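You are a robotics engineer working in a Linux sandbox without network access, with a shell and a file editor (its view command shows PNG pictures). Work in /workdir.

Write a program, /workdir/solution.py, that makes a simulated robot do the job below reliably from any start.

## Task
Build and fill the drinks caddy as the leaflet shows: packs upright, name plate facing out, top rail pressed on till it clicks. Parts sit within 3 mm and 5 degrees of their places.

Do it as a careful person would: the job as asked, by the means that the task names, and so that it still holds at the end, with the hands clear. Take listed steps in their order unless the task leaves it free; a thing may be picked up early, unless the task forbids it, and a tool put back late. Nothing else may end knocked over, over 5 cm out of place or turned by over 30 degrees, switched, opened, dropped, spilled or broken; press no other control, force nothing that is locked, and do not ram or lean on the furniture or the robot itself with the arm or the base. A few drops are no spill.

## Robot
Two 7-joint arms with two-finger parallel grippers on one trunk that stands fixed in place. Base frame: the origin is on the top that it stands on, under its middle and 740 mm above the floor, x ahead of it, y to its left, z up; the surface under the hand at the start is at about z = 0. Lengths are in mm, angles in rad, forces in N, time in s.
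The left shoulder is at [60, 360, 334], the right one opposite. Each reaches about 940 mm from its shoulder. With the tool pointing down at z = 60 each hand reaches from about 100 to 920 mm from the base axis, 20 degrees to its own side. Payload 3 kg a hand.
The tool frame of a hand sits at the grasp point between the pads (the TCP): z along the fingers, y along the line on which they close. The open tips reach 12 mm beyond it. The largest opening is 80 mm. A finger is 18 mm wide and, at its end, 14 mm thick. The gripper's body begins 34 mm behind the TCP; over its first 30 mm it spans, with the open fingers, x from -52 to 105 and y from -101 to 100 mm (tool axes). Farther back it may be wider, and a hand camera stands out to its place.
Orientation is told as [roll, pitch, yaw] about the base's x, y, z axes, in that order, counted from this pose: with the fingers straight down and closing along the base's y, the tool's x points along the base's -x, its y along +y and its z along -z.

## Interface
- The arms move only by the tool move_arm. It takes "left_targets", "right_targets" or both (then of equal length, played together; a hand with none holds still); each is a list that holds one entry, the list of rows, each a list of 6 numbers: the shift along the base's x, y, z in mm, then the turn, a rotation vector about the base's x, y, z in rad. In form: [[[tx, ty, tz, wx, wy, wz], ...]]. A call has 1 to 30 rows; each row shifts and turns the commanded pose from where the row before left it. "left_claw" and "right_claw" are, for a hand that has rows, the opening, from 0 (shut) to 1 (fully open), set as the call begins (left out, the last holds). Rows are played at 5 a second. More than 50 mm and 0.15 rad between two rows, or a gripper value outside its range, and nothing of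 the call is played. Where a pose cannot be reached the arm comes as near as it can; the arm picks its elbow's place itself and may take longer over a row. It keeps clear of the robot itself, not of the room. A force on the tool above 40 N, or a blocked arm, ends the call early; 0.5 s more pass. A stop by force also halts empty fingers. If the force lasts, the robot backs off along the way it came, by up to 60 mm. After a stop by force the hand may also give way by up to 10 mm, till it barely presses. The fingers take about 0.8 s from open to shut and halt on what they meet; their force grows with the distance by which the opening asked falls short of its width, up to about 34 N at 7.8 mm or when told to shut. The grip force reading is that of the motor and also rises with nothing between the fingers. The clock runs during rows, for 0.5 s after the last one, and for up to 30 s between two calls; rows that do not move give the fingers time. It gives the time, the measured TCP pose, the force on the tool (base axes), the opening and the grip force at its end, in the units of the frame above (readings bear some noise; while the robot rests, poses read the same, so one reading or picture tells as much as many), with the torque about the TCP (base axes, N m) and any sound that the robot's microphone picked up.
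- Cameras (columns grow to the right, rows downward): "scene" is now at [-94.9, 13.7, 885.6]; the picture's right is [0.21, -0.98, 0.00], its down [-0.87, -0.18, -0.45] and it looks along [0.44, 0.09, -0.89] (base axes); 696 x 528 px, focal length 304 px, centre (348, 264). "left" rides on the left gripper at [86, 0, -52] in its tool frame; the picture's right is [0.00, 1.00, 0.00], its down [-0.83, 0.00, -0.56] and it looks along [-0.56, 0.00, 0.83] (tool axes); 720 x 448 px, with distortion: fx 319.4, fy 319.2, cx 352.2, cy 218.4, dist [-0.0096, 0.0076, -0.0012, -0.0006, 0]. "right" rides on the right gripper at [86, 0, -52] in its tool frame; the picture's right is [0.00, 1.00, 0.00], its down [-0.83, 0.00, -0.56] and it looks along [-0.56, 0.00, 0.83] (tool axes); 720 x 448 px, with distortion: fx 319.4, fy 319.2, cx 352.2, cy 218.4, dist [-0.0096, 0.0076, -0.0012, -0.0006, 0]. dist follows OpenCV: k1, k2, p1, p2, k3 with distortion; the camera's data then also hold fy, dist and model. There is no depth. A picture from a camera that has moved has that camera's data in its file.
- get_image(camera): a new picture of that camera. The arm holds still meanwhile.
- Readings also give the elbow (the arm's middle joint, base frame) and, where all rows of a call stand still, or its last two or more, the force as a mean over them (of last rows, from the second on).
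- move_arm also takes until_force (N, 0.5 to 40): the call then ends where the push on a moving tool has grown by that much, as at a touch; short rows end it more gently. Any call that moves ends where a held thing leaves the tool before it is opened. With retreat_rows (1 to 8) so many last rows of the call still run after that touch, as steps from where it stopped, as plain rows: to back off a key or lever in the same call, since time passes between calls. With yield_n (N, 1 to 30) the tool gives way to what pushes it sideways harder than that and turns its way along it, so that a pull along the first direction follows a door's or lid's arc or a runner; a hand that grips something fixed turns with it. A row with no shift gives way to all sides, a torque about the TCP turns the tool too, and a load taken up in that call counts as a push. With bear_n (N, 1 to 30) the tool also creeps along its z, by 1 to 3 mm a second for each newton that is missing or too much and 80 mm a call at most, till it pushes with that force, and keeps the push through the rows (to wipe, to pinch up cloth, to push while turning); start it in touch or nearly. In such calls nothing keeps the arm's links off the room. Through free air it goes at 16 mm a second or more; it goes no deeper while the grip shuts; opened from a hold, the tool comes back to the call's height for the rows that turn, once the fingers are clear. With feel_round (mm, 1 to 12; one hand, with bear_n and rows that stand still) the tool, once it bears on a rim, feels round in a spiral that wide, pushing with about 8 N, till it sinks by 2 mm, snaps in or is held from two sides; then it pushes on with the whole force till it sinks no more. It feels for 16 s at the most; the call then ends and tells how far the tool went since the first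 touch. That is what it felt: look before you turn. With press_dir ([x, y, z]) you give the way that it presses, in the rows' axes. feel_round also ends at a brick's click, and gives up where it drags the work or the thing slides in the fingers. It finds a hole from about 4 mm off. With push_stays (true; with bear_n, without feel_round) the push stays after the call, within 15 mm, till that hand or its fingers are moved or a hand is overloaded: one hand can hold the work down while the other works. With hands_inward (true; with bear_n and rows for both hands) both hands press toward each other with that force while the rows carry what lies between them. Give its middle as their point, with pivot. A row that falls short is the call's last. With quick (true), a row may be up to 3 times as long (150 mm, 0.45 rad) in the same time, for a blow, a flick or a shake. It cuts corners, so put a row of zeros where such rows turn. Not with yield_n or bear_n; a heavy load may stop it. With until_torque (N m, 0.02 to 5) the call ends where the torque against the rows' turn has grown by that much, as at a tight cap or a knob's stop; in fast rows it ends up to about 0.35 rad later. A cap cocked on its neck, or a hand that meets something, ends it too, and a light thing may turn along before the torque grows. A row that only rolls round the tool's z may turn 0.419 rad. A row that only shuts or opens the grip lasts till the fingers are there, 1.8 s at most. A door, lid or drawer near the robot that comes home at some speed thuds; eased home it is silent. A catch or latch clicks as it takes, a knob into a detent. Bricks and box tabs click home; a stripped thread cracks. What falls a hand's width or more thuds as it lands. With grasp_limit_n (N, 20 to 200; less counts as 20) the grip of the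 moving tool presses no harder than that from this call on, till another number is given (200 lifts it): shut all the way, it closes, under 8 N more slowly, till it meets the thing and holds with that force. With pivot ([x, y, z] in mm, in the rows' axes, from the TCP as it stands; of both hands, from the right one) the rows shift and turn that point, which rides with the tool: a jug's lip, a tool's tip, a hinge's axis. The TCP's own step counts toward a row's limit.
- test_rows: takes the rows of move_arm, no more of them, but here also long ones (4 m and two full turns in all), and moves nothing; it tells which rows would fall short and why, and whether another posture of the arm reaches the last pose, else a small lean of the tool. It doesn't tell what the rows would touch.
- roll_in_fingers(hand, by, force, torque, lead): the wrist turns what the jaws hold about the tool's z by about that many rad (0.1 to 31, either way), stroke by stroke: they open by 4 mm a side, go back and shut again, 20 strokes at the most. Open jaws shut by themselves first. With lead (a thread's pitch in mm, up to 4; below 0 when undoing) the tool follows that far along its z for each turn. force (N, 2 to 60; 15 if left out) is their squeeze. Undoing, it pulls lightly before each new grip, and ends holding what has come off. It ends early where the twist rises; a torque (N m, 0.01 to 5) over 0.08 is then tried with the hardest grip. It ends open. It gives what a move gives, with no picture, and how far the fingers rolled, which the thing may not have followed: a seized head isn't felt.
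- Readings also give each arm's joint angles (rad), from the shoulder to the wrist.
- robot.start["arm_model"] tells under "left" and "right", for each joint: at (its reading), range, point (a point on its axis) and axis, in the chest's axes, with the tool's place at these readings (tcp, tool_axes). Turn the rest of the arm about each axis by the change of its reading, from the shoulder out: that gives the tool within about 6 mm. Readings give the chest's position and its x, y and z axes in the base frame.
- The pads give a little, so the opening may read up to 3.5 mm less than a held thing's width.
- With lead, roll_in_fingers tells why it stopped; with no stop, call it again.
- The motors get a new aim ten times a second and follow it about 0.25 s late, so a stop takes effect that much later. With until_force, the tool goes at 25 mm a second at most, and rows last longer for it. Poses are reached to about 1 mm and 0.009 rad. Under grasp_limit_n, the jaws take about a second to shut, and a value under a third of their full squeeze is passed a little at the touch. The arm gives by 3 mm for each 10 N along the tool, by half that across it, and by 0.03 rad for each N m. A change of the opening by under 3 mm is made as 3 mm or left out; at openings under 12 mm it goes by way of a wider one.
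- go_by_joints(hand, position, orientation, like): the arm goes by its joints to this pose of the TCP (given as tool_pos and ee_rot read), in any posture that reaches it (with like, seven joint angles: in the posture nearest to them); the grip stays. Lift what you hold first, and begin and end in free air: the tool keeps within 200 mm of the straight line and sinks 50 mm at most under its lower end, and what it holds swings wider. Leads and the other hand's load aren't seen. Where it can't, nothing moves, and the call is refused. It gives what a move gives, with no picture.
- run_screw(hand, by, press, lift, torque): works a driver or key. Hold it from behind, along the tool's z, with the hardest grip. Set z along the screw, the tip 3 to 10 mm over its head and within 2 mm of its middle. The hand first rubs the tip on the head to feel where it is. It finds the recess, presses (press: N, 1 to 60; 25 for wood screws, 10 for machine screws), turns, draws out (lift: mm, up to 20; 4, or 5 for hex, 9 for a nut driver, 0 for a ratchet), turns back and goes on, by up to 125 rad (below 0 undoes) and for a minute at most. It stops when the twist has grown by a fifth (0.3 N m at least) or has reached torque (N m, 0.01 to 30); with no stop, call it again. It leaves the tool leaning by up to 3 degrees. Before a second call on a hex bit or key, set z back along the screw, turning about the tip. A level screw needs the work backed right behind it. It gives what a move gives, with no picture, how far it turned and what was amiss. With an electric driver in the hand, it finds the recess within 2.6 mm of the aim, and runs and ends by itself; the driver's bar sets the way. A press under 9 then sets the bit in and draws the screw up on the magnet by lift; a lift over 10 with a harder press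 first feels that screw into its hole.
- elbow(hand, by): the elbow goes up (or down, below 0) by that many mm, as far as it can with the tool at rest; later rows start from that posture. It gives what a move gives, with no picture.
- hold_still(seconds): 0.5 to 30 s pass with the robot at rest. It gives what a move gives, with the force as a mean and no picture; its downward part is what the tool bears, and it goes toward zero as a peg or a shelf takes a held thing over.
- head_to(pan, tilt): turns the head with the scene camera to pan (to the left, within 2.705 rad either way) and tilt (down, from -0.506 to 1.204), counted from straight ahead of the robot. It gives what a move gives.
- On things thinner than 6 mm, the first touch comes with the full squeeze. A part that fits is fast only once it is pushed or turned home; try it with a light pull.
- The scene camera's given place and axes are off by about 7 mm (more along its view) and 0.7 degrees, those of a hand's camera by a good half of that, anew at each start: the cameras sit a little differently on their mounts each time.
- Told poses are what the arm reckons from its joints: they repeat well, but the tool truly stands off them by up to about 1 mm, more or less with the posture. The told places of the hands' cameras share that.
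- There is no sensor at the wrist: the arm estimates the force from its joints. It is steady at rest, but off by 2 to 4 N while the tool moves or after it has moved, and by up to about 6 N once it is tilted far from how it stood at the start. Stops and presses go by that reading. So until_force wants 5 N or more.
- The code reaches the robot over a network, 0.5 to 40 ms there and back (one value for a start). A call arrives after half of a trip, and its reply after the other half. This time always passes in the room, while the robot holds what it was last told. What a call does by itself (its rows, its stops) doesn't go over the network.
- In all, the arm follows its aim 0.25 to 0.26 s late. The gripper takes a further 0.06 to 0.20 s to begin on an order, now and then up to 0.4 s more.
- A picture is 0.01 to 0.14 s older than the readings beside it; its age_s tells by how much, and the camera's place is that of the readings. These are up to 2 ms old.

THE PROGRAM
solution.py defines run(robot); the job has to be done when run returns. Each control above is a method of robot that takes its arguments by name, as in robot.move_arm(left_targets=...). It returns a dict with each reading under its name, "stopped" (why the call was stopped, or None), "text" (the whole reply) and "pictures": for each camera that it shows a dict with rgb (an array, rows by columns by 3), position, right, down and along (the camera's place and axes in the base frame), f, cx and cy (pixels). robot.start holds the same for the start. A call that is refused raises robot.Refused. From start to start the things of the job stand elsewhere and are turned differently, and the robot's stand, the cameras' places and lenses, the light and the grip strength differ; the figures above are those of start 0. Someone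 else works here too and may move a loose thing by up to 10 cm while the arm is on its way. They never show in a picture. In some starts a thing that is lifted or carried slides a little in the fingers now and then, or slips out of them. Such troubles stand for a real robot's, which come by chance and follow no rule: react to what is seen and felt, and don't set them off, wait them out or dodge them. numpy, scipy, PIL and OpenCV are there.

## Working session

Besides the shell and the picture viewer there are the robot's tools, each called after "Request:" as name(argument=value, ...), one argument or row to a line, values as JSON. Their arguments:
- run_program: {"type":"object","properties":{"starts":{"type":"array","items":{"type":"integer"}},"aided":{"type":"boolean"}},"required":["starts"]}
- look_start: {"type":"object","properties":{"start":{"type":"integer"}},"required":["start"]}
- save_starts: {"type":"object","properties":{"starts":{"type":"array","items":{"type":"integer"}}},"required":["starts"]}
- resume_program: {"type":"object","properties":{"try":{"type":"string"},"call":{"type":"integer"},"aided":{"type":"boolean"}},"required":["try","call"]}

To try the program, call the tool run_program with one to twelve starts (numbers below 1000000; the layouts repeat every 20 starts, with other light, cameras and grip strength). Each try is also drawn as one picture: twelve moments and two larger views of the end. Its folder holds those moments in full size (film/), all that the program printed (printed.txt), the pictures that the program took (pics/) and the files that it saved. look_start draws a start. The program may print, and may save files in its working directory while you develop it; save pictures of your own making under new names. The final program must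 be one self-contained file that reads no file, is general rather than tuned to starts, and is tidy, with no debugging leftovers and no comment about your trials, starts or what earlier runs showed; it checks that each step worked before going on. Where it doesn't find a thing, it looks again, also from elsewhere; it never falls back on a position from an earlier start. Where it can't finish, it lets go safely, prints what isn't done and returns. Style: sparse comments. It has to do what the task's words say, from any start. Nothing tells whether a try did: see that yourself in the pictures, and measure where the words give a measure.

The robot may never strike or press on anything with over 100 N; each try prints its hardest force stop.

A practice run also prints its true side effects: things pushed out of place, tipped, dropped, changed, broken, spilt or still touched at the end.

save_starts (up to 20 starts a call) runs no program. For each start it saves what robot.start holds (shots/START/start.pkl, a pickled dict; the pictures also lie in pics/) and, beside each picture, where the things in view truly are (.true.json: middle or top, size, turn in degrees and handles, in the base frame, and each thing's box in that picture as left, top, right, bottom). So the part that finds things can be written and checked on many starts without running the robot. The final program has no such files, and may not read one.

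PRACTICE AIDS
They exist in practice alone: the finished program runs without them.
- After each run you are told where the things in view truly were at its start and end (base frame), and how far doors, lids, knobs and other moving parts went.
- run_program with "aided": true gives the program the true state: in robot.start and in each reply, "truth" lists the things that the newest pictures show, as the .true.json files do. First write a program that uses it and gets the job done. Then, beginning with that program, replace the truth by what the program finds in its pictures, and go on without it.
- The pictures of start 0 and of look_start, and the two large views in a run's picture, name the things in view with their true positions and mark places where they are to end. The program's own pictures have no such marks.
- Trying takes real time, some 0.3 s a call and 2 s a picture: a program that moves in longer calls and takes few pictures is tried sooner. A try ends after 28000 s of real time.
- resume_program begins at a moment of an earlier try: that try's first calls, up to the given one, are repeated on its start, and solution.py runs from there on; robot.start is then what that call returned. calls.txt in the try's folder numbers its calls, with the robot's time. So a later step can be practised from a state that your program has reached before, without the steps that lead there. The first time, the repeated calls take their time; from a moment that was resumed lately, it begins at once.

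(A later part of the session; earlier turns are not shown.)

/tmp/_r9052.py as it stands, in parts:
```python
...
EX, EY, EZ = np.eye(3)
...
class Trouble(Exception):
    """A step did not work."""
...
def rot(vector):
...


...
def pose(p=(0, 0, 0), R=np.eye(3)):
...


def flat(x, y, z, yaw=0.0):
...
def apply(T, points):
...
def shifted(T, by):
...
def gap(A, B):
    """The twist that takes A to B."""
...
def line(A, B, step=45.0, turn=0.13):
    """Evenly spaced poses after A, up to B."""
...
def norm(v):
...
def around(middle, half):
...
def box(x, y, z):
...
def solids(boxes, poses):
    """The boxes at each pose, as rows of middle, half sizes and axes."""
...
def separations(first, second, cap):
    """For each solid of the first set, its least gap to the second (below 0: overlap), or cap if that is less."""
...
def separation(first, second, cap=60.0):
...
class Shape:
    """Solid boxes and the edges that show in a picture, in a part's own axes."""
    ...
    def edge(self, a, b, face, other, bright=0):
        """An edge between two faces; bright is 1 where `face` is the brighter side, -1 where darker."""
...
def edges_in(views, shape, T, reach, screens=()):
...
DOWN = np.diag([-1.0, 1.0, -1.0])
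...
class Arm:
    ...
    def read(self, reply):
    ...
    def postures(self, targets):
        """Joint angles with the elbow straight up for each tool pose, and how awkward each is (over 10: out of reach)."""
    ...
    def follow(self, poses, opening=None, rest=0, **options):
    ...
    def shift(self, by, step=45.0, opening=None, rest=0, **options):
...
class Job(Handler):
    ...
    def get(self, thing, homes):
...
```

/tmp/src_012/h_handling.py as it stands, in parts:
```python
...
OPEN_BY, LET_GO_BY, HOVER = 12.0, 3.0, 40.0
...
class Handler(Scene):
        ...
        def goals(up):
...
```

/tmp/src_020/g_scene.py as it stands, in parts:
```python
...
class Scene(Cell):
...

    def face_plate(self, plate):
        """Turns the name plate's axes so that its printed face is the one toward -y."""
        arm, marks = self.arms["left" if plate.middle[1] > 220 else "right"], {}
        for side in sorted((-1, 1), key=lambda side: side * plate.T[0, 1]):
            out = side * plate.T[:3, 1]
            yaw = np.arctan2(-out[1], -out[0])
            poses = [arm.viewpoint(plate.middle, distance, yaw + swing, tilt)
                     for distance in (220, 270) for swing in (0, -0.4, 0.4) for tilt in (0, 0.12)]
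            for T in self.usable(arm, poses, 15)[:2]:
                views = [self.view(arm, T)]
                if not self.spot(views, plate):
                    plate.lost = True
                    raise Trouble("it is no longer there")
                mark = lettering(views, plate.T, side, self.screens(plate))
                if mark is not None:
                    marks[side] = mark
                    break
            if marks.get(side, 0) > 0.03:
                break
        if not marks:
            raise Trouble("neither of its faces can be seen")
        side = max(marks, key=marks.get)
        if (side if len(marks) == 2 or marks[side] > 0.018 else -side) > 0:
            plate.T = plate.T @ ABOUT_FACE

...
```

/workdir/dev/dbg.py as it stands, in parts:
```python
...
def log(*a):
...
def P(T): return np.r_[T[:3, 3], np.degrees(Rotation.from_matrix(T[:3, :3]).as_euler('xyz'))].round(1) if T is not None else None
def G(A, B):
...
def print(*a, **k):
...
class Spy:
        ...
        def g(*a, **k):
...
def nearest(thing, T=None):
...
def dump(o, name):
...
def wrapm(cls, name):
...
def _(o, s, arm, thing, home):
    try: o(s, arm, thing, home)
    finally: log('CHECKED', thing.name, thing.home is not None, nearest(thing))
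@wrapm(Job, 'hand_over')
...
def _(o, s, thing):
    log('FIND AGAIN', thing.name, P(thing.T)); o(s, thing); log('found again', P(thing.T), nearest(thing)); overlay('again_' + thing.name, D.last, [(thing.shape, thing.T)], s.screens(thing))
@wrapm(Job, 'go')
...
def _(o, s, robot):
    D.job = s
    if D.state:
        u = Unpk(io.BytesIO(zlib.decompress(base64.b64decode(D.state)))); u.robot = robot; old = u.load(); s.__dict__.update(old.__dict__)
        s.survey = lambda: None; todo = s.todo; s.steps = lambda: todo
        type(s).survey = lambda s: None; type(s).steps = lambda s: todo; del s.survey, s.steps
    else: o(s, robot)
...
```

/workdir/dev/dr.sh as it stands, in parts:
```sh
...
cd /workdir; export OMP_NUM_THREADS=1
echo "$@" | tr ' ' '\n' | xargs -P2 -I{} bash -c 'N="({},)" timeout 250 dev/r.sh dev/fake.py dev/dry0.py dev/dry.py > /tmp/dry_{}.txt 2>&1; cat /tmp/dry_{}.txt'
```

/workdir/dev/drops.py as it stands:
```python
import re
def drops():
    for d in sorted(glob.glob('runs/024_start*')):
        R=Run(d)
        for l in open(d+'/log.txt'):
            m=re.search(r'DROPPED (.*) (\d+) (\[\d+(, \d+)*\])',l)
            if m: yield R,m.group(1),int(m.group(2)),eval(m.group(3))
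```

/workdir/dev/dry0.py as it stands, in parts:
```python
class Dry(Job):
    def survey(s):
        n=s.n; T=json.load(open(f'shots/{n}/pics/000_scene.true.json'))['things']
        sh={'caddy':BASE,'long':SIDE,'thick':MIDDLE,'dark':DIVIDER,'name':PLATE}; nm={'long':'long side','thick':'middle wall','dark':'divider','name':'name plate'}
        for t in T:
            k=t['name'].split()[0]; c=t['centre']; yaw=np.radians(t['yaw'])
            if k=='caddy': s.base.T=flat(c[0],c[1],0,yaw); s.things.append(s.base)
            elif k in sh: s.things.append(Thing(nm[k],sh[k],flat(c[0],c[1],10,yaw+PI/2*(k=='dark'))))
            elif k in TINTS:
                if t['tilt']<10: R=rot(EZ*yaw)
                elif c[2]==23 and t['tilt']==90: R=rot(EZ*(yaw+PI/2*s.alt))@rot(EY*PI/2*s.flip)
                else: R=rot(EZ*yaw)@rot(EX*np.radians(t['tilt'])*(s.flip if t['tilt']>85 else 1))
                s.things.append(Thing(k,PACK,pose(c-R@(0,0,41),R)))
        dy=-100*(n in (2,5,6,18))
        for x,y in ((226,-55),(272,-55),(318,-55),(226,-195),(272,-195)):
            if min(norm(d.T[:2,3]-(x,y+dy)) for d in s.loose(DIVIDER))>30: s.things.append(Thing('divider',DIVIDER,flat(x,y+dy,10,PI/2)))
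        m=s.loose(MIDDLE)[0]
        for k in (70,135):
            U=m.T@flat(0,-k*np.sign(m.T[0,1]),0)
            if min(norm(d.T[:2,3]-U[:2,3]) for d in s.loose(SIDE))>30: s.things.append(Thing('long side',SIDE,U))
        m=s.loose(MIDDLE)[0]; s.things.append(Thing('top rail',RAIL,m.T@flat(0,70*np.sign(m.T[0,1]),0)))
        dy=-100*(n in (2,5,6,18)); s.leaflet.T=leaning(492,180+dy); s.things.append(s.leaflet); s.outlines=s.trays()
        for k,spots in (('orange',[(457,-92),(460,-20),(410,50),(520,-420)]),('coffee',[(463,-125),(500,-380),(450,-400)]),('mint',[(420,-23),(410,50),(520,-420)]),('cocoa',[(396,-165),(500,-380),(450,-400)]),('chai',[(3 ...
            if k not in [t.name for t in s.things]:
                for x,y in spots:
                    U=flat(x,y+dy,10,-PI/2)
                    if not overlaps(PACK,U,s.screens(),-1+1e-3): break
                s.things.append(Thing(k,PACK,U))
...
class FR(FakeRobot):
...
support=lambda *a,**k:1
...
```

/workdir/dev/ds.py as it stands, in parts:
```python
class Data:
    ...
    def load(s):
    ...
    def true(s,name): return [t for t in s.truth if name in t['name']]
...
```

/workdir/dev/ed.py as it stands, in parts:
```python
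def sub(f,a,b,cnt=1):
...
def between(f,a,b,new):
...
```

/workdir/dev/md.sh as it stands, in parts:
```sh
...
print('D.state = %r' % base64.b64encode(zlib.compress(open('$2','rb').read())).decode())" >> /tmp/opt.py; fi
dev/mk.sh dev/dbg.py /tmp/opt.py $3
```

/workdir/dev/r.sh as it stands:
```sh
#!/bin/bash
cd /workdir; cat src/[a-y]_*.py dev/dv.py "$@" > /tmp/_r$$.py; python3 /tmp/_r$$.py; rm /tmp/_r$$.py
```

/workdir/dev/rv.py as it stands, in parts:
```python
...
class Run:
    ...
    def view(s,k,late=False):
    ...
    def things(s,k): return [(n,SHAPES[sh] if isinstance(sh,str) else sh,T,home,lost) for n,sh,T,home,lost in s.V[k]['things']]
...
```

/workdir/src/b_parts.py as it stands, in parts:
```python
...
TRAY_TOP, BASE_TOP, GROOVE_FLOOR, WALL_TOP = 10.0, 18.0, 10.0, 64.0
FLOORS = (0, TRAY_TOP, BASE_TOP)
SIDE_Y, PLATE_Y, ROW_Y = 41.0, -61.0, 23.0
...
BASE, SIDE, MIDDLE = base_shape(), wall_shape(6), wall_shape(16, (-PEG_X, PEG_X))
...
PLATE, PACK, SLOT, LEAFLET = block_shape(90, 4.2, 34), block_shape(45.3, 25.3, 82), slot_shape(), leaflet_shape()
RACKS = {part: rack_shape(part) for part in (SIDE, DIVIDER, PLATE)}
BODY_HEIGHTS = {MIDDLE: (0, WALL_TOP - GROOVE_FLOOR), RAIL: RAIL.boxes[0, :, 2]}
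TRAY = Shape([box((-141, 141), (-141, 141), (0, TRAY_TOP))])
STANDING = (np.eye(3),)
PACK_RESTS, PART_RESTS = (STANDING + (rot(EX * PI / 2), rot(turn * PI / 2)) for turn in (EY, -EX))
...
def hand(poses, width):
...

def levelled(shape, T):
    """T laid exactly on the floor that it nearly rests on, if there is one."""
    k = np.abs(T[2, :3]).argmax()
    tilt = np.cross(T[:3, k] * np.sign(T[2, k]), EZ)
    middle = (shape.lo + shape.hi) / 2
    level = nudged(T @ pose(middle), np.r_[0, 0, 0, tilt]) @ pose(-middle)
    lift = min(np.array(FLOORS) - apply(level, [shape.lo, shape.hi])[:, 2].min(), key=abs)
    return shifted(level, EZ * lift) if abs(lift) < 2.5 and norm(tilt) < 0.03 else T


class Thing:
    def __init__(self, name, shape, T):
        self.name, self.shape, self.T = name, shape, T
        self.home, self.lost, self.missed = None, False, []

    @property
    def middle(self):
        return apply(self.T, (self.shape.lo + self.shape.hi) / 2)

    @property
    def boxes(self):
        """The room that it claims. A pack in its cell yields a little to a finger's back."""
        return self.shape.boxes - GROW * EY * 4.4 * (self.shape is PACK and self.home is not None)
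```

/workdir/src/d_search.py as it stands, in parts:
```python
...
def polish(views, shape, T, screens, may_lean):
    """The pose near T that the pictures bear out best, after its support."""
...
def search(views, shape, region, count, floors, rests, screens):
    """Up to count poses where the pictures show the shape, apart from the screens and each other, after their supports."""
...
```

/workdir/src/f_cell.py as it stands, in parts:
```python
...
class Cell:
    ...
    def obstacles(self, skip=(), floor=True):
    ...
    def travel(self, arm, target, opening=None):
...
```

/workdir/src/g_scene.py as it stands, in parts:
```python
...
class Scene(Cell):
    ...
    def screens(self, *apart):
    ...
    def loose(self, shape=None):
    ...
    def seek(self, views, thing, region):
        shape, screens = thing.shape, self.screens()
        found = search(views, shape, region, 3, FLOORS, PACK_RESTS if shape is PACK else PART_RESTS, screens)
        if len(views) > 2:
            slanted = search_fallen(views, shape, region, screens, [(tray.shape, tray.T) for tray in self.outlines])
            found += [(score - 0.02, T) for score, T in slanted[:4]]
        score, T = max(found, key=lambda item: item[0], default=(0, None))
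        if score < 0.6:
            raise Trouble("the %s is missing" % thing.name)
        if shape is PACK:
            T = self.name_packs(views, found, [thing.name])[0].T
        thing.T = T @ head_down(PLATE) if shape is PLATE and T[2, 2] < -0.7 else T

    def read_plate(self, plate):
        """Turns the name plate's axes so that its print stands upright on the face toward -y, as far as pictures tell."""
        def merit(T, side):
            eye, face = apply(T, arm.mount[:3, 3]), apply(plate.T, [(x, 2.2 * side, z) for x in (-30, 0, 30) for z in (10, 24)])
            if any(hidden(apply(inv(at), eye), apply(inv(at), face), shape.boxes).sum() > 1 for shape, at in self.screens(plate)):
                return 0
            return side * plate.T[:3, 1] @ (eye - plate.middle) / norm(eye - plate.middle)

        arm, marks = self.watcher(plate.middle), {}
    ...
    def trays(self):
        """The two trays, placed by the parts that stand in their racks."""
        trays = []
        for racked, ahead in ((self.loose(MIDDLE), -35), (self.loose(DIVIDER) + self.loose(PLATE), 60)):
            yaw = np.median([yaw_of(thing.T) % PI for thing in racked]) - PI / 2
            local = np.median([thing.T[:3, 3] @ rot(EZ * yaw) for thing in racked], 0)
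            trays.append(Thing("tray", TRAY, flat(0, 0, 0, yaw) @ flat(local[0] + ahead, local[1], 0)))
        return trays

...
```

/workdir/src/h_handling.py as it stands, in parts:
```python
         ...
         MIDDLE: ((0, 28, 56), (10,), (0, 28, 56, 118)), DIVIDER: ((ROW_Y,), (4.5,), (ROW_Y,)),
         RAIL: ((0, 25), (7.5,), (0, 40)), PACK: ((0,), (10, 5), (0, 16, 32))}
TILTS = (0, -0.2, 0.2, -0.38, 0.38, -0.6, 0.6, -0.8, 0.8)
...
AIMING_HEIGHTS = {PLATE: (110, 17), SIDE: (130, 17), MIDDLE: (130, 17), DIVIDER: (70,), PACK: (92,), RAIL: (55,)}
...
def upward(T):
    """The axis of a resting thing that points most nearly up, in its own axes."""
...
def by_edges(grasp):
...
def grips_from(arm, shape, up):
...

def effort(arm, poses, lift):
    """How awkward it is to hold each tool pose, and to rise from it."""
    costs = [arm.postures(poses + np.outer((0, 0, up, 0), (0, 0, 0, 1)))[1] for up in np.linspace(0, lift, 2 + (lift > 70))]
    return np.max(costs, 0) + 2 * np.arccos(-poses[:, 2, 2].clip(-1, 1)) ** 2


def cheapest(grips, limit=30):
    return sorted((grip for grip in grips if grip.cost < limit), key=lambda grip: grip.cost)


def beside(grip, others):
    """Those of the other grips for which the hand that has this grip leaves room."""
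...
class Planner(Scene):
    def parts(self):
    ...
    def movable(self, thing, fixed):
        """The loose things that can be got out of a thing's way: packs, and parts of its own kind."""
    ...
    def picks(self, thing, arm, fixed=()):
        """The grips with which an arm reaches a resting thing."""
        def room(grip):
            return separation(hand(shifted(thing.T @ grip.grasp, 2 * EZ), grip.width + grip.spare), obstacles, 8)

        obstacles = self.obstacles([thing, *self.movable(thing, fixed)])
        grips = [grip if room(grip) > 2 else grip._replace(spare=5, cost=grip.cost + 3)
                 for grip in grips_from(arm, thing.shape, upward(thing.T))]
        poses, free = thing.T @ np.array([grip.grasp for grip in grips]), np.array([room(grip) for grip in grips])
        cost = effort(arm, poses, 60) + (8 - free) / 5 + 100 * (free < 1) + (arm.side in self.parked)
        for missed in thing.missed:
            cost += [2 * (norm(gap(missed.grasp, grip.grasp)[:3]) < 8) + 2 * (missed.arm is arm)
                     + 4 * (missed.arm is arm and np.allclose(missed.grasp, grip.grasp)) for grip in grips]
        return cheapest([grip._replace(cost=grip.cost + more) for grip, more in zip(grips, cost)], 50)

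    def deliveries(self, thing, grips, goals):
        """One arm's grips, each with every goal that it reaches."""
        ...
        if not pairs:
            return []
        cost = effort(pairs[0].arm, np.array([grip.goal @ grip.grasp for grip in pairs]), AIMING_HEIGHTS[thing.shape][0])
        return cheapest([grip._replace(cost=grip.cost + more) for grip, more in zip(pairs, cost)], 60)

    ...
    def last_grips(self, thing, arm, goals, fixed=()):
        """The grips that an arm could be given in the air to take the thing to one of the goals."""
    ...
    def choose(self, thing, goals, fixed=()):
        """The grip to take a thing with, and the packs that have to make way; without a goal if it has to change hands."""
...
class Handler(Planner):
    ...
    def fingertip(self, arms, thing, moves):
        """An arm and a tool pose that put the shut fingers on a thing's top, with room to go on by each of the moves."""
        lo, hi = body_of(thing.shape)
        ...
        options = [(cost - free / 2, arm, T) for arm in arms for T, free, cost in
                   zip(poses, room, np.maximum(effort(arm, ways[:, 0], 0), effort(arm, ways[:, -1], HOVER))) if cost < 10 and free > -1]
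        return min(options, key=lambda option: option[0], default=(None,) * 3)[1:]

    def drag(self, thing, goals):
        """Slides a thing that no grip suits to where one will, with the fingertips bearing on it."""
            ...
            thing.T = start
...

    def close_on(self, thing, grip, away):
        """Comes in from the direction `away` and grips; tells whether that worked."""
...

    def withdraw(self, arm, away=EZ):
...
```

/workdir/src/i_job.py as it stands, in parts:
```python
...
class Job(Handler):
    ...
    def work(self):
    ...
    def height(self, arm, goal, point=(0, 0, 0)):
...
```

```bash
cd /workdir; cat > /tmp/e.py <<'EOF'
from ed import *
sub('g_scene.py','''        found = search(views, shape, region, 3, FLOORS, PACK_RESTS if shape is PACK else PART_RESTS, screens)
''','''        found = search(views, shape, region, 3, FLOORS, PACK_RESTS if shape is PACK else PART_RESTS, screens)
        found.append(polish(views, shape, thing.T, screens, True))
''')
import re
def rep(f,a,b):
    s=open(f).read(); assert a in s,(f,a); open(f,'w').write(s.replace(a,b))
rep('dev/dry0.py','def face_plate','def read_plate')
rep('dev/dry0.py',"s.outlines=s.trays()\n","s.outlines=s.trays(); s.racks=[Thing('rack',RACKS[t.shape],t.T) for t in s.things if t.shape in RACKS]\n")
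rep('dev/dbg.py','''    try: o(s, arm, thing, home)
    finally: log('CHECKED', thing.name, thing.home is not None, nearest(thing))''','''    ok = False
    try: o(s, arm, thing, home); ok = True
    finally: log('CHECKED', thing.name, ok, nearest(thing))
@wrapm(Job, 'read_plate')
def _(o, s, plate):
    T = plate.T; o(s, plate); log('PLATE read', G(T, plate.T))
_lettering = lettering
def lettering(*a):
    r = _lettering(*a); log('lettering', a[2], r and np.round(r, 3).tolist()); return r
@wrapm(Job, 'drag')
def _(o, s, thing, goals):
    T = thing.T; log('DRAG', thing.name, P(T)); o(s, thing, goals); log('dragged', G(T, thing.T))
@wrapm(Job, 'lay_down')
def _(o, s, arm): log('LAY DOWN', arm.held.name); o(s, arm)''')
rep('dev/dbg.py','''        s.survey = lambda: None; todo = s.todo; s.steps = lambda: todo
        type(s).survey = lambda s: None; type(s).steps = lambda s: todo; del s.survey, s.steps''','''        type(s).survey = lambda s: None''')
rep('dev/dbg.py',"o(s, thing); log('found again', P(thing.T), nearest(thing));","o(s, thing); log('found again', P(thing.T), nearest(thing), 'lost:', [t.name for t in s.things if t.lost]);")
EOF
PYTHONPATH=dev python3 /tmp/e.py
cat > dev/tfall.py <<'EOF'
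import time,sys
A=list(drops()); sel=eval(os.environ.get('SEL','range(len(A))')); done={}
def scene(n):
    R,nm,i,ks=A[n]; j=Job(FR(int(R.d.split('start')[1])%20)); j.robot.w=5
    th0=R.things(min(k for k in R.V if len(R.V[k]['things'])>=19))
    j.things=[Thing(a,sh,T) for a,sh,T,_,_ in th0]; j.outlines=j.trays(); j.racks=[Thing('rack',RACKS[t.shape],t.T) for t in j.things if t.shape in RACKS]
    for t,(_,_,T,_,lost) in zip(j.things,R.things(ks[0])): t.T,t.lost=T,lost
    j.base=[t for t in j.things if t.shape is BASE][0]; j.leaflet=[t for t in j.things if t.shape is LEAFLET][0]
    for m in range(n):
        if A[m][0].d==R.d and os.path.exists('/tmp/fall_%d.pkl'%m): t=j.things[A[m][2]]; t.T=pickle.load(open('/tmp/fall_%d.pkl'%m,'rb')); t.lost=False
    return j,j.things[i]
for n,(R,nm,i,ks) in enumerate(A):
    if n not in sel or os.environ.get('NOFIND'): continue
    j,thing=scene(n); V=[R.view(k) for k in ks]; shape=thing.shape; at=thing.middle; reach=70+np.max(shape.hi-shape.lo)/2+50*(shape is PACK)
    t=time.time(); lost=[(o.name,round(support(V,o.shape,o.T,j.screens(o),1),2)) for o in j.loose() if not o.lost and norm((o.middle-at)[:2])<100]
    for o in j.loose():
        if not o.lost and norm((o.middle-at)[:2])<100: o.lost=support(V,o.shape,o.T,j.screens(o),1)<0.35
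    try: j.seek(V,thing,[around(at[0],reach),around(at[1],reach)])
    except Trouble as e: print(n,nm,'NONE',lost); continue
    T=thing.T; c=thing.middle; tr=min(R.V[ks[-1]]['truth'],key=lambda t:norm(c-t['centre']))
    print(n,nm,'%.0fs'%(time.time()-t),'sup %.2f'%support(V,shape,T,j.screens(thing)),P(T)[2:].tolist(),'d',(c-tr['centre']).round(1).tolist(),tr.get('tilt'),'low',[l for l in lost if l[1]<.65],flush=True)
    pickle.dump(T,open('/tmp/fall_%d.pkl'%n,'wb'))
EOF
sed -n '/^class FR/,/return FakeRobot.move_arm/p' dev/dry0.py > dev/fr.py
export OMP_NUM_THREADS=1
(SEL="range(0,16)" dev/r.sh dev/fake.py dev/fr.py dev/rv.py dev/drops.py dev/tfall.py > /tmp/fa.txt 2>&1 &) ; sleep 1; SEL="range(16,33)" timeout 560 dev/r.sh dev/fake.py dev/fr.py dev/rv.py dev/drops.py dev/tfall.py > /tmp/fb.txt 2>&1; cat /tmp/fa.txt /tmp/fb.txt
```

```text
0 divider 23s sup 0.84 [18.5, -112.1, 0.0, 90.0] d [0.1, -0.5, -0.2] 110 low []
1 malt 17s sup 0.91 [9.7, 0.0, 0.1, 90.6] d [42.2, -72.7, 9.7] 0 low []
2 long side 44s sup 0.80 [11.8, -77.9, 0.1, 90.7] d [0.0, -1.1, -0.5] 79 low [('long side', np.float64(0.33))]
3 middle wall 52s sup 0.78 [17.2, 89.6, -0.0, 90.2] d [-0.4, -0.5, -0.5] 90 low []
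4 divider 23s sup 0.79 [22.6, -90.3, 0.0, 89.8] d [-0.2, 0.0, 0.5] 90 low []
5 lemon 18s sup 0.82 [10.3, -0.2, -0.1, 89.2] d [-0.3, -0.0, 0.3] 0 low []
6 long side 35s sup 0.87 [10.3, -8.7, 0.1, 92.7] d [0.3, 0.4, 0.0] 9 low []
7 middle wall 44s sup 0.85 [10.5, 0.1, -0.1, 92.2] d [-0.2, 0.3, 0.5] 0 low []
8 divider 16s sup 0.78 [21.9, -90.0, -0.0, 88.6] d [-0.7, 0.3, -0.1] 90 low []
9 divider 16s sup 0.82 [25.9, -119.5, -0.0, 90.0] d [-0.0, 0.4, 0.6] 121 low []
10 berry 17s sup 0.85 [9.8, 0.2, 0.0, 87.1] d [-0.8, 0.6, -0.2] 0 low []
11 long side 39s sup 0.81 [18.6, 0.3, -0.1, 93.5] d [0.0, -0.5, -0.4] 0 low []
12 middle wall 52s sup 0.80 [9.6, 0.1, -0.2, 95.8] d [-0.1, -0.5, -0.4] 0 low []
13 malt 15s sup 0.90 [0.4, -0.1, 0.0, 50.8] d [50.0, 90.8, -9.6] 0 low []
14 long side 44s sup 0.83 [22.3, -90.0, -0.1, 94.1] d [-0.2, 0.4, 0.3] 90 low []
15 top rail 38s sup 0.76 [18.6, -75.5, -0.5, 93.9] d [61.3, 6.8, 6.7] 85 low [('middle wall', np.float64(0.23))]
16 divider 22s sup 0.79 [24.0, 102.1, 0.2, 89.8] d [-0.4, 0.5, 0.2] 105 low []
17 orange 21s sup 0.91 [-0.1, 0.1, -0.0, 171.6] d [-0.3, 0.0, -0.1] 0 low []
18 long side 34s sup 0.89 [22.8, 99.4, -0.4, 91.1] d [0.6, 0.1, -0.6] 101 low []
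19 middle wall 42s sup 0.85 [18.0, 90.0, -0.1, 89.8] d [0.6, -0.4, -0.1] 90 low [('top rail', np.float64(0.62))]
20 divider 25s sup 0.77 [22.4, 89.9, 0.1, 90.5] d [-0.6, -0.7, 0.4] 90 low [('divider', np.float64(0.39))]
21 lemon 19s sup 0.90 [9.8, 0.0, 0.1, 89.6] d [-0.6, 0.1, -0.2] 0 low []
22 long side 38s sup 0.81 [18.7, 0.3, 0.0, 92.2] d [-0.7, -0.2, -0.3] 0 low []
23 top rail 28s sup 0.79 [17.9, 77.0, -0.1, -90.2] d [67.0, -5.9, 5.0] 85 low [('middle wall', np.float64(0.27))]
24 divider 21s sup 0.85 [19.7, -0.1, -0.1, 92.2] d [0.0, -0.1, 0.7] 0 low []
25 divider 15s sup 0.85 [22.2, 89.9, -0.0, 90.1] d [0.2, 0.2, 0.2] 90 low []
26 chai 13s sup 0.88 [10.5, -0.1, 0.0, 55.6] d [-53.5, 7.4, 0.5] 0 low []
27 long side 34s sup 0.86 [22.8, 100.3, 0.1, -84.4] d [0.0, 0.4, -0.0] 102 low []
28 middle wall 51s sup 0.80 [14.9, -51.5, 0.1, -84.5] d [0.1, 0.3, 0.1] 52 low [('top rail', np.float64(0.44))]
29 divider 27s sup 0.77 [21.6, -90.0, 0.1, 91.0] d [-0.9, 0.6, -0.4] 90 low []
30 cocoa 18s sup 0.79 [9.9, 0.1, 0.0, 90.1] d [0.2, 0.9, -0.1] 0 low []
31 long side 44s sup 0.78 [24.6, -107.4, 0.2, 85.0] d [0.3, 0.2, 0.5] 109 low []
32 middle wall 68s sup 0.82 [10.0, 0.1, -0.1, 83.1] d [0.4, -0.3, -0.0] 0 low []
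```

```bash
cd /workdir; cat > dev/tplan.py <<'EOF'
snap=lambda views,shape,T,*a,**k:T
fit=lambda views,shape,T,*a,**k:T
support=lambda *a,**k:1
Dry.survey=lambda s:None
def fa(s,th): th.lost=False
Dry.find_again=fa
def drag(s,th,g):
    T=th.T; Job.drag(s,th,g); s.log.append('[DRAG %s]'%(th.T[:2,3]-T[:2,3]).round(0))
Dry.drag=drag
def take(s,thing,grip):
    r=Job.take(s,thing,grip); a=thing.T@grip.grasp; g=grip.grasp
    s.log.append('%s%s%s(%.1f x%d y%.0f sk%.2f sp%d c%.0f)'%('*'*(thing is s.fell),thing.name[:3],'' if grip.arm.side=='right' else '/L',np.arccos(-a[2,2]*.99999),g[0,3],abs(g[1,3]),abs(g[1,1])*by_edges(g),grip.spare,grip.cost)); return r
Dry.take=take
for n,(R,nm,i,ks) in enumerate(A):
    if n not in sel: continue
    j,thing=scene(n); j.__class__=Dry; j.log=[]; j.fell=thing
    th0=R.things(min(k for k in R.V if len(R.V[k]['things'])>=19))
    for t,(_,_,T,_,_) in zip(j.things,th0): t.T,t.lost=T,False
    thing.T=pickle.load(open('/tmp/fall_%d.pkl'%n,'rb'))
    if thing.shape is PACK: continue
    while j.todo[0][0][1] is not thing.shape:
        for name,sh,homes in j.todo.pop(0):
            t=[t for t in j.loose() if t.name==name][0]; t.home=homes[0]; t.T=j.base.T@t.home
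    del j.todo[1:]
    t0=time.time()
    try: j.work()
    except Trouble as e: print('FAIL',e)
    print(n,nm,P(thing.T if thing.home is None else pickle.load(open('/tmp/fall_%d.pkl'%n,'rb')))[2:4],'%.0fs'%(time.time()-t0),''.join(j.log),flush=True)
EOF
export OMP_NUM_THREADS=1 NOFIND=1
(SEL="range(0,16)" dev/r.sh dev/fake.py dev/dry0.py dev/rv.py dev/drops.py dev/tfall.py dev/tplan.py > /tmp/fa.txt 2>&1 &) ; sleep 1; SEL="range(16,33)" timeout 560 dev/r.sh dev/fake.py dev/dry0.py dev/rv.py dev/drops.py dev/tfall.py dev/tplan.py > /tmp/fb.txt 2>&1; cat /tmp/fa.txt /tmp/fb.txt
```

```text
Trying again: the divider lay where no grip suited it
Trying again: the place is out of the right hand's reach
Trying again: the place is out of the right hand's reach
Trying again: the place is out of the right hand's reach
Trying again: the place is out of the right hand's reach
Trying again: the place is out of the right hand's reach
Trying again: the divider lay where no grip suited it
FAIL the place is out of the right hand's reach
0 divider [  18.5 -112.1] 131s div(0.4 x23 y0 sk0.00 sp12 c2)>0.4;0 div(0.4 x23 y0 sk0.00 sp12 c2)>0.4;0 div(0.2 x23 y0 sk0.00 sp12 c1)>0.2;0 coc(0.2 x0 y0 sk0.00 sp12 c0)>asidediv(0.2 x23 y0 sk0.00 sp12 c1)>0.2;0 [DRAG [-70.   0.]][DRAG [ -0. -60.]]
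Trying again: the long side lay where no grip suited it
2 long side [ 11.8 -77.9] 23s lon/L(0.6 x0 y0 sk0.00 sp12 c2)>0.6;0 [DRAG [-18.  -0.]]*lon/L(0.2 x28 y8 sk0.15 sp5 c17)<H0,0>>0.0;0 
3 middle wall [17.2 89.6] 13s *mid(0.2 x-118 y12 sk0.00 sp12 c11)<H0,0>>0.2;0 
16 divider [ 24.  102.1] 93s div/L(0.4 x23 y0 sk0.00 sp12 c5)>0.4;0 div(0.2 x23 y0 sk0.00 sp12 c4)>0.2;1 div(0.8 x23 y0 sk0.00 sp12 c7)>0.8;0 cha(0.2 x0 y0 sk0.00 sp12 c0)>asidemal(0.0 x0 y0 sk0.00 sp12 c0)>aside*div(0.3 x23 y13 sk0.00 sp5 c14)<H0,0>>0.2;0 ber(0.2 x0 y0 sk0.00 sp12 c1)>asidecoc(0.2 x0 y0 sk0.00 sp12 c0)>asidediv(0.8 x23 y0 sk0.00 sp12 c7)>0.8;0 
Trying again: the long side lay where no grip suited it
18 long side [22.8 99.4] 24s lon/L(0.6 x0 y0 sk0.00 sp12 c2)>0.6;0 [DRAG [-18.  -0.]]*lon/L(0.3 x118 y13 sk0.00 sp12 c12)<H0,0>>0.2;0 
19 middle wall [18. 90.] 8s *mid(0.2 x-118 y12 sk0.00 sp12 c10)<H0,0>>0.2;0 
20 divider [22.4 89.9] 63s div/L(0.2 x23 y0 sk0.00 sp12 c2)>0.2;0 div(0.4 x23 y0 sk0.00 sp12 c4)>0.4;0 cha(0.2 x0 y0 sk0.00 sp12 c0)>asidediv/L(0.4 x-23 y0 sk0.00 sp12 c5)>0.4;1 div/L(0.8 x23 y0 sk0.00 sp12 c8)>0.8;0 *div(0.2 x23 y13 sk0.00 sp12 c10)<H0,0>>0.4;0 
22 long side [18.7  0.3] 3s *lon/L(0.2 x28 y0 sk0.00 sp12 c3)>0.2;0 lon/L(0.6 x0 y0 sk0.00 sp12 c2)>0.6;0 
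Trying again: the hands cannot meet
Traceback (most recent call last):
  File "/tmp/_r10314.py", line 2377, in <module>
    try: j.work()
         ~~~~~~^^
  File "/tmp/_r10314.py", line 1963, in work
    self.install(thing, task[2])
    ~~~~~~~~~~~~^^^^^^^^^^^^^^^^
  File "/tmp/_r10314.py", line 1985, in install
    self.inspect(self.holder(thing))
    ~~~~~~~~~~~~^^^^^^^^^^^^^^^^^^^^
  File "/tmp/_r10314.py", line 1796, in inspect
    poses = hunt([view], [ridges(view.rgb)], shape, arm.T @ twisted(np.eye(4), slides) @ inv(arm.grasp), sway, 8)
                                 ^^^^^^^^
AttributeError: 'NoneType' object has no attribute 'rgb'
```

```bash
cd /workdir; cat /tmp/fa.txt | tail -n +13 | cut -c1-400; cat > /tmp/tb.py <<'EOF'
import traceback
_T=Trouble.__init__
def ti(s,*a):
    _T(s,*a); print('  at',' > '.join(f.name for f in traceback.extract_stack()[1:-1]))
Trouble.__init__=ti
def ins(s,arm): raise KeyError('inspect')
Dry.inspect=ins
EOF
pkill -f _r1; export OMP_NUM_THREADS=1 NOFIND=1
SEL="[0]" timeout 560 dev/r.sh dev/fake.py dev/dry0.py dev/rv.py dev/drops.py dev/tfall.py /tmp/tb.py dev/tplan.py 2>&1 | cut -c1-300 | head
```

```text
  at work > install
Trying again: the divider lay where no grip suited it
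  at work > install > fetch > take > take > travel > go > route > route > waypoints
  at work > install > fetch > take > take > travel > go > route > waypoints
Trying again: the place is out of the right hand's reach
  at work > install > fetch > take > take > travel > go > route > route > waypoints
  at work > install > fetch > take > take > travel > go > route > waypoints
Trying again: the place is out of the right hand's reach
  at work > install > fetch > take > take > travel > go > route > route > waypoints
  at work > install > fetch > take > take > travel > go > route > waypoints
```

```bash
cd /workdir; cat > /tmp/e.py <<'EOF'
from ed import *
between('h_handling.py','def effort(','def cheapest(','''def effort(arm, poses, *lifts):
    """How awkward it is to hold each tool pose, and to rise from it by each of the lifts."""
    costs = [arm.postures(poses + np.outer((0, 0, up, 0), (0, 0, 0, 1)))[1] for up in (0, *lifts)]
    return np.max(costs, 0) + 2 * np.arccos(-poses[:, 2, 2].clip(-1, 1)) ** 2


''')
sub('h_handling.py','''        poses, free = thing.T @ np.array([grip.grasp for grip in grips]), np.array([room(grip) for grip in grips])
        cost = effort(arm, poses, 60) + (8 - free) / 5 + 100 * (free < 1) + (arm.side in self.parked)
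''','''        grips = [grip for grip in grips if room(grip) >= 1]
        if not grips:
            return []
        poses, free = thing.T @ np.array([grip.grasp for grip in grips]), np.array([room(grip) for grip in grips])
        cost = effort(arm, poses, HOVER, 60) + (8 - free) / 5 + (arm.side in self.parked)
''')
sub('h_handling.py','''        cost = effort(pairs[0].arm, np.array([grip.goal @ grip.grasp for grip in pairs]), AIMING_HEIGHTS[thing.shape][0])
''','''        height = AIMING_HEIGHTS[thing.shape][0]
        cost = effort(pairs[0].arm, np.array([grip.goal @ grip.grasp for grip in pairs]), height / 2, height)
''')
sub('h_handling.py','effort(arm, ways[:, 0], 0), effort','effort(arm, ways[:, 0], HOVER), effort')
EOF
PYTHONPATH=dev python3 /tmp/e.py; cat > /tmp/t.py <<'EOF'
def prep(n):
    R,nm,i,ks=A[n]; j,thing=scene(n)
    th0=R.things(min(k for k in R.V if len(R.V[k]['things'])>=19))
    for t,(_,_,T,_,_) in zip(j.things,th0): t.T,t.lost=T,False
    thing.T=pickle.load(open('/tmp/fall_%d.pkl'%n,'rb'))
    while j.todo[0][0][1] is not thing.shape:
        for name,sh,homes in j.todo.pop(0):
            t=[t for t in j.loose() if t.name==name][0]; t.home=homes[0]; t.T=j.base.T@t.home
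    j.things=[t for t in j.things if t is thing or t.shape is not thing.shape]
    return j,thing
j,th=prep(0); print(P(th.T),th.middle,[P(r.T)[:2] for r in j.racks],[P(t.T) for t in j.outlines])
for arm in j.arms.values():
    G=grips_from(arm,th.shape,upward(th.T)); ob=j.obstacles([th,*j.movable(th,())])
    rm=np.array([separation(hand(shifted(th.T@g.grasp,2*EZ),g.width+5),ob,8) for g in G]); ef=effort(arm,th.T@np.array([g.grasp for g in G]),40,60)
    print(arm.side,len(G),(rm>1).sum(),(ef<30).sum(),((rm>1)&(ef<30)).sum(),np.sort(rm)[-5:])
    for k in np.argsort(-rm)[:3]:
        g=G[k]; H=hand(shifted(th.T@g.grasp,2*EZ),g.width+5); print(P(th.T@g.grasp),separations(H,ob,8).round(1), separations(ob,H,8).argmin(), len(ob))
j,th=prep(23); print(P(th.T)); goals=j.goals(j.todo[0][0][2]); g,b=j.choose(th,goals); print(g.arm.side,P(g.grasp),g.cost,g.width)
for arm in j.arms.values(): l=j.last_grips(th,arm,goals); print(arm.side,len(l),len(beside(g,[x for x,_ in l])))
EOF
export OMP_NUM_THREADS=1 NOFIND=1; dev/r.sh dev/fake.py dev/fr.py dev/rv.py dev/drops.py dev/tfall.py /tmp/t.py
```

```text
[ 216.4  -58.5   18.5 -112.1    0.    90. ] [195.11  -58.464   9.84 ] [array([232. , 501.4]), array([297.1, 502.2]), array([226.5, -55.1]), array([ 226.5, -195.1]), array([272.5, -55.2]), array([ 272.5, -195. ]), array([318.5, -55.2]), array([ 318.7, -195.2])] [array([332.3, 502.6,   0. ,   0. ,   0. ,   0.7]), array([ 332.5, -125.1,    0. ,    0. ,    0. ,    0. ])]
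left 270 0 126 0 [-2.811 -2.549 -2.549 -2.537 -2.537]
[ 193.   -35.5   18.7 -166.5   -0.   -90. ] [ 8.  -0.6  8.   8.   8.   8.   8.   8.  -2.5  6.2  8.   8.  -0.4  8.   8.   8. ] 46 59
[193.  -35.5  18.7 166.5   0.   90. ] [ 8.  -0.6  8.   8.   8.   8.   8.   8.  -0.4  8.   8.   8.  -2.5  6.2  8.   8. ] 46 59
[193.  -81.5  18.7 166.5   0.   90. ] [ 8.   8.   8.   8.   8.   8.   8.   8.  -0.4  8.   8.   8.  -2.5  6.2  8.   8. ] 46 59
right 270 0 221 0 [-2.811 -2.549 -2.549 -2.537 -2.537]
[ 193.   -35.5   18.7 -166.5   -0.   -90. ] [ 8.  -0.6  8.   8.   8.   8.   8.   8.  -2.5  6.2  8.   8.  -0.4  8.   8.   8. ] 46 59
[193.  -35.5  18.7 166.5   0.   90. ] [ 8.  -0.6  8.   8.   8.   8.   8.   8.  -0.4  8.   8.   8.  -2.5  6.2  8.   8. ] 46 59
[193.  -81.5  18.7 166.5   0.   90. ] [ 8.   8.   8.   8.   8.   8.   8.   8.  -0.4  8.   8.   8.  -2.5  6.2  8.   8. ] 46 59
[429.3 501.   17.9  77.   -0.1 -90.2]
left [   0.     6.2   65.2  -90.     0.  -180. ] 15.124886842592327 14.400000000000006
left 16 0
right 12 0
```

```bash
cd /workdir; python3 -c "
import json
for t in json.load(open('shots/1/pics/000_scene.true.json'))['things']: print(t['name'],t['centre'],t.get('size'),t.get('yaw'))
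"; cat > /tmp/t.py <<'EOF'
for n in (0,4,11,16,24,29):
    R,nm,i,ks=A[n]; j,thing=scene(n)
    th0=R.things(min(k for k in R.V if len(R.V[k]['things'])>=19)); scr=[(sh,T) for _,sh,T,_,_ in th0]
    V=[R.view(k,True) for k in range(1,22)]
    for tray in j.outlines:
        out=[]
        for ax in (0,1):
            for sg in (-1,1):
                sc=[]
                for d in np.arange(100,170,0.5):
                    s=Shape([box((0,1),(0,1),(-100,-99))]); e=np.eye(3); s.edge(sg*d*e[ax]-100*e[1-ax]+10*EZ,sg*d*e[ax]+100*e[1-ax]+10*EZ,EZ,sg*e[ax])
                    f=edges_in(V,s,tray.T,2,scr); sc.append(sum(x.contrast[:,x.half].clip(0,.1).sum() for x in f)/(sum(x.count for x in f)+1))
                out.append((100+.5*np.argmax(sc))*sg)
        print(R.d,P(tray.T)[[0,1,5]],np.array(out))
EOF
export OMP_NUM_THREADS=1 NOFIND=1; dev/r.sh dev/fake.py dev/fr.py dev/rv.py dev/drops.py dev/tfall.py /tmp/t.py
```

```text
caddy base [289.0, 185.0, 9.0] [276.0, 140.0, 18.0] -89.0
long side [232.0, 502.0, 37.0] [254.0, 6.0, 54.0] -89.0
long side [297.0, 503.0, 37.0] [254.0, 6.0, 54.0] -89.0
thick middle wall [367.0, 504.0, 44.0] [254.0, 16.0, 68.0] -89.0
dark divider [226.0, -55.0, 33.0] [6.0, 106.0, 46.0] 0.0
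dark divider [226.0, -195.0, 33.0] [6.0, 106.0, 46.0] 0.0
dark divider [272.0, -55.0, 33.0] [6.0, 106.0, 46.0] 0.0
dark divider [272.0, -195.0, 33.0] [6.0, 106.0, 46.0] 0.0
dark divider [318.0, -55.0, 33.0] [6.0, 106.0, 46.0] 0.0
name plate [318.0, -195.0, 27.0] [90.0, 4.0, 34.0] -90.0
orange drink pack [543.0, -135.0, 23.0] [46.0, 26.0, 82.0] 103.0
cocoa drink pack [369.0, -151.0, 51.0] [46.0, 26.0, 82.0] -178.0
lemon drink pack [537.0, -243.0, 23.0] [46.0, 26.0, 82.0] -2.0
mint drink pack [437.0, -169.0, 51.0] [46.0, 26.0, 82.0] -173.0
berry drink pack [364.0, -221.0, 51.0] [46.0, 26.0, 82.0] -13.0
coffee drink pack [409.0, 53.0, 41.0] [46.0, 26.0, 82.0] -148.0
runs/024_start61 [332.3 502.6   0.7] [-134.5  135.  -139.5  139. ]
runs/024_start61 [ 332.5 -125.1    0. ] [-103.5  140.  -139.5  140.5]
runs/024_start62 [330.8 398.    2.7] [-108.5  119.  -140.   140. ]
runs/024_start62 [ 330.7 -223.8    0.3] [-103.5  140.  -139.5  140. ]
runs/024_start63 [323.8 497.5   5.1] [-103.5  134.5 -140.   139.5]
runs/024_start63 [ 331.7 -124.6    0.1] [-129.   140.  -139.5  139.5]
runs/024_start66 [329.4 412.4  -0.1] [-108.5  118.5 -140.5  140. ]
runs/024_start66 [ 332.1 -224.7   -0. ] [-129.  140. -139.  140.]
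runs/024_start69 [323.1 488.    5.5] [-113.5  140.5 -139.5  139.5]
runs/024_start69 [ 332.4 -124.4    0.1] [-128.5  139.5 -139.5  140.5]
runs/024_start72 [324.2 498.2  -5.7] [-134.5  135.  -140.5  139.5]
runs/024_start72 [ 332.1 -124.8    0. ] [-103.   140.  -139.5  140.5]
```

```bash
cd /workdir; cat > /tmp/e.py <<'EOF'
from ed import *
sub('b_parts.py','box((-141, 141), (-141, 141), (0, TRAY_TOP))','box(around(0, 135.5), around(0, 140.5), (0, TRAY_TOP))')
sub('g_scene.py','self.loose(PLATE), 60)','self.loose(PLATE), 65.5)')
sub('h_handling.py','RAIL: ((0, 25), (7.5,), (0, 40))','RAIL: ((0, 25), (7.5,), (0, 40, 60))')
sub('b_parts.py','FLOORS = (0, TRAY_TOP, BASE_TOP)','FLOORS = (0, TRAY_TOP, 18.5)  # the table, a tray, a rack or the base')
between('b_parts.py','def levelled(','class Thing','''def laid(shape, T, floor):
    """T turned about the shape's middle till a face lies level, and set on the floor height."""
    middle, k = (shape.lo + shape.hi) / 2, np.abs(T[2, :3]).argmax()
    R = Rotation.align_vectors([EZ], [T[:3, k] * np.sign(T[2, k])])[0].as_matrix() @ T[:3, :3]
    return pose(np.r_[apply(T, middle)[:2], floor + (shape.hi - middle)[k]], R) @ pose(-middle)


def levelled(shape, T):
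    """T laid exactly on the floor that it nearly rests on, if there is one."""
    rests = [laid(shape, T, floor) for floor in FLOORS]
    return next((rest for rest in rests if norm(gap(T, rest)[:3]) < 2.5 and norm(gap(T, rest)[3:]) < 0.03), T)


''')
between('h_handling.py','    def drag(self','    def close_on(','''    def settled(self, thing, T, obstacles):
        """Where a thing would lie level if it were left at T, or None if it would lie aslant."""
        for floor in FLOORS:
            rest = laid(thing.shape, T, floor)
            if separation(solids(thing.shape.boxes, shifted(rest, 1.5 * EZ)), obstacles, 1) > 0:
                below = flat(*apply(rest, (thing.shape.lo + thing.shape.hi) / 2)[:2], floor)
                return rest if separation(solids(np.array([box((-3, 3), (-3, 3), (-2, 0))]), below), obstacles, 1) < 0 else None

    def drag(self, thing, goals):
        """Slides a thing that no grip suits to where one will, with the fingertips bearing on it."""
        start, obstacles = thing.T, self.obstacles([thing])
        long = (thing.shape.hi - thing.shape.lo).argmax()
        axes = rot(EZ * np.arctan2(start[1, long], start[0, long]))
        moves = [axes @ (a, b, 0) for a in (0, -60, 60, -120, 120) for b in (0, -18, 18, -36, 36, -54, 54, -80, 80)]
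        ends = [(move, self.settled(thing, shifted(start, move), obstacles)) for move in moves[1:]]
        for move, end in sorted(ends, key=lambda item: norm(item[0]) + 50 * (item[1] is None)):
            way = np.linspace(0 * move, move, 9)
            room = [separation(solids(thing.shape.boxes, shifted(start, step + 2.5 * EZ)), obstacles, 1) for step in way]
            arm, T = self.fingertip(self.arms.values(), thing, way - 2 * EZ) if min(room) > room[0] - 2 else (None, None)
            thing.T = shifted(start, move) if end is None else end
            suits = arm and self.choose(thing, goals, self.parts())[0]
            thing.T = start
            if suits:
                self.travel(arm, shifted(T, EZ * HOVER), 0)
                arm.follow(line(shifted(T, 24 * EZ), shifted(T, -8 * EZ), 3), until_force=7)
                arm.shift(move, 5, bear_n=8, press_dir=[0, 0, -1])
                arm.aim, thing.T, thing.lost = arm.T, shifted(start, move) if end is None else end, True
                return self.withdraw(arm)
        raise Trouble("no grip suits it")

''')
EOF
PYTHONPATH=dev python3 /tmp/e.py; export OMP_NUM_THREADS=1 NOFIND=1
cat > /tmp/ins.py <<'EOF'
def ins(s,arm): s.log.append('[INSPECT]')
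Dry.inspect=ins
EOF
(SEL="[0,4,8,9,11,14,15]" dev/r.sh dev/fake.py dev/dry0.py dev/rv.py dev/drops.py dev/tfall.py /tmp/ins.py dev/tplan.py > /tmp/fa.txt 2>&1 &) ; sleep 1; SEL="[23,25,27,28,29,31,6]" timeout 560 dev/r.sh dev/fake.py dev/dry0.py dev/rv.py dev/drops.py dev/tfall.py /tmp/ins.py dev/tplan.py > /tmp/fb.txt 2>&1; sleep 100; cat /tmp/fa.txt /tmp/fb.txt
```

```text
Trying again: the divider lay where no grip suited it
0 divider [  18.5 -112.1] 60s div(0.4 x23 y0 sk0.00 sp12 c2)>0.4;0 div(0.4 x23 y0 sk0.00 sp12 c2)>0.4;0 div(0.2 x23 y0 sk0.00 sp12 c1)>0.2;0 coc(0.2 x0 y0 sk0.00 sp12 c0)>asidediv(0.2 x23 y0 sk0.00 sp12 c1)>0.2;0 [DRAG [-34.   0.]]*div(0.4 x-23 y13 sk0.00 sp5 c16)<H0,0>>0.4;0 
4 divider [ 22.6 -90.3] 92s div(0.8 x23 y0 sk0.00 sp12 c8)>0.8;1 min(0.2 x0 y0 sk0.00 sp12 c0)>asidediv/L(0.2 x23 y0 sk0.00 sp12 c3)>0.2;0 div/L(0.2 x23 y0 sk0.00 sp12 c3)>0.2;0 *div(0.4 x23 y13 sk0.00 sp12 c10)<H0,0>>0.4;0 cha(0.2 x0 y0 sk0.00 sp12 c2)>asidecoc(0.2 x0 y0 sk0.00 sp12 c0)>asidediv(0.8 x23 y0 sk0.00 sp12 c7)>0.8;0 
8 divider [ 21.9 -90. ] 85s div/L(0.2 x-23 y0 sk0.00 sp12 c1)>0.2;0 div(0.4 x23 y0 sk0.00 sp12 c3)>0.4;0 div(0.0 x-23 y0 sk0.00 sp12 c3)>0.0;0 *div(0.2 x23 y13 sk0.00 sp12 c9)<H0,0>>0.4;0 cof/L(0.0 x0 y0 sk0.00 sp12 c1)>asidecoc/L(0.2 x0 y0 sk0.00 sp12 c0)>asidediv(0.2 x23 y0 sk0.00 sp12 c2)>0.2;0 
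Trying again: the divider lay where no grip suited it
9 divider [  25.9 -119.5] 49s div/L(0.2 x-23 y0 sk0.00 sp12 c1)>0.2;0 div/L(0.2 x-23 y0 sk0.00 sp12 c2)>0.2;0 div/L(0.2 x23 y0 sk0.00 sp12 c1)>0.2;0 cof/L(0.0 x0 y0 sk0.00 sp12 c1)>asidecoc/L(0.2 x0 y0 sk0.00 sp12 c0)>asidediv(0.2 x23 y0 sk0.00 sp12 c2)>0.2;0 [DRAG [-51.  -0.]]*div(0.4 x23 y13 sk0.00 sp12 c10)<H0,0>>0.4;0 
11 long side [18.6  0.3] 4s *lon/L(0.2 x28 y0 sk0.00 sp12 c3)>0.2;0 lon/L(0.6 x0 y0 sk0.00 sp12 c2)>0.6;0 
14 long side [ 22.3 -90. ] 14s lon/L(0.4 x84 y0 sk0.00 sp12 c5)>0.4;0 *lon/L(0.4 x118 y8 sk0.15 sp5 c17)<H0,0>>0.2;0 
15 top rail [ 18.6 -75.5] 14s *top(0.3 x-60 y6 sk0.00 sp12 c8)<H0,0>>0.2;0 
6 long side [10.3 -8.7] 4s *lon/L(0.8 x84 y0 sk0.00 sp12 c6)>0.8;0 lon/L(0.4 x84 y0 sk0.00 sp12 c4)>0.4;0 
Trying again: the hands cannot meet
Trying again: the hands cannot meet
Trying again: the hands cannot meet
Trying again: the hands cannot meet
Trying again: the hands cannot meet
Trying again: the hands cannot meet
Trying again: the top rail would not go in
23 top rail [17.9 77. ] 17s *top/L(0.2 x0 y6 sk0.00 sp12 c15)[INSPECT][INSPECT][INSPECT][INSPECT][INSPECT]*top/L(0.1 x60 y16 sk0.15 sp12 c11)<H0,0>>0.4;0 
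25 divider [22.2 89.9] 81s div/L(0.2 x23 y0 sk0.00 sp12 c2)>0.2;0 div(0.4 x-23 y0 sk0.00 sp12 c3)>0.4;0 cha(0.0 x0 y0 sk0.00 sp12 c1)>asidediv/L(0.4 x-23 y0 sk0.00 sp12 c4)>0.4;0 coc/L(0.2 x0 y0 sk0.00 sp12 c0)>asidediv(0.2 x23 y0 sk0.00 sp12 c2)>0.2;0 *div(0.4 x23 y13 sk0.00 sp12 c9)<H0,0>>0.4;0 
27 long side [ 22.8 100.3] 20s lon/L(0.4 x84 y0 sk0.00 sp12 c4)>0.4;0 *lon/L(0.2 x-118 y13 sk0.00 sp12 c15)<H0,0>>0.2;0 
28 middle wall [ 14.9 -51.5] 10s *mid/L(0.4 x-118 y9 sk0.30 sp12 c15)<H0,0>>0.4;0 
29 divider [ 21.6 -90. ] 77s div(0.2 x23 y0 sk0.00 sp12 c2)>0.2;0 div(0.4 x23 y0 sk0.00 sp12 c2)>0.4;0 coc(0.2 x0 y0 sk0.00 sp12 c0)>asidecha(0.2 x0 y0 sk0.00 sp12 c0)>asidediv/L(0.4 x-23 y0 sk0.00 sp12 c3)>0.4;0 *div(0.2 x23 y13 sk0.00 sp12 c10)<H0,0>>0.4;0 div/L(0.2 x23 y0 sk0.00 sp12 c4)>0.2;0 
31 long side [  24.6 -107.4] 12s lon/L(0.4 x84 y0 sk0.00 sp12 c4)>0.4;0 *lon/L(0.4 x84 y13 sk0.00 sp12 c11)<H0,0>>0.4;0 
```

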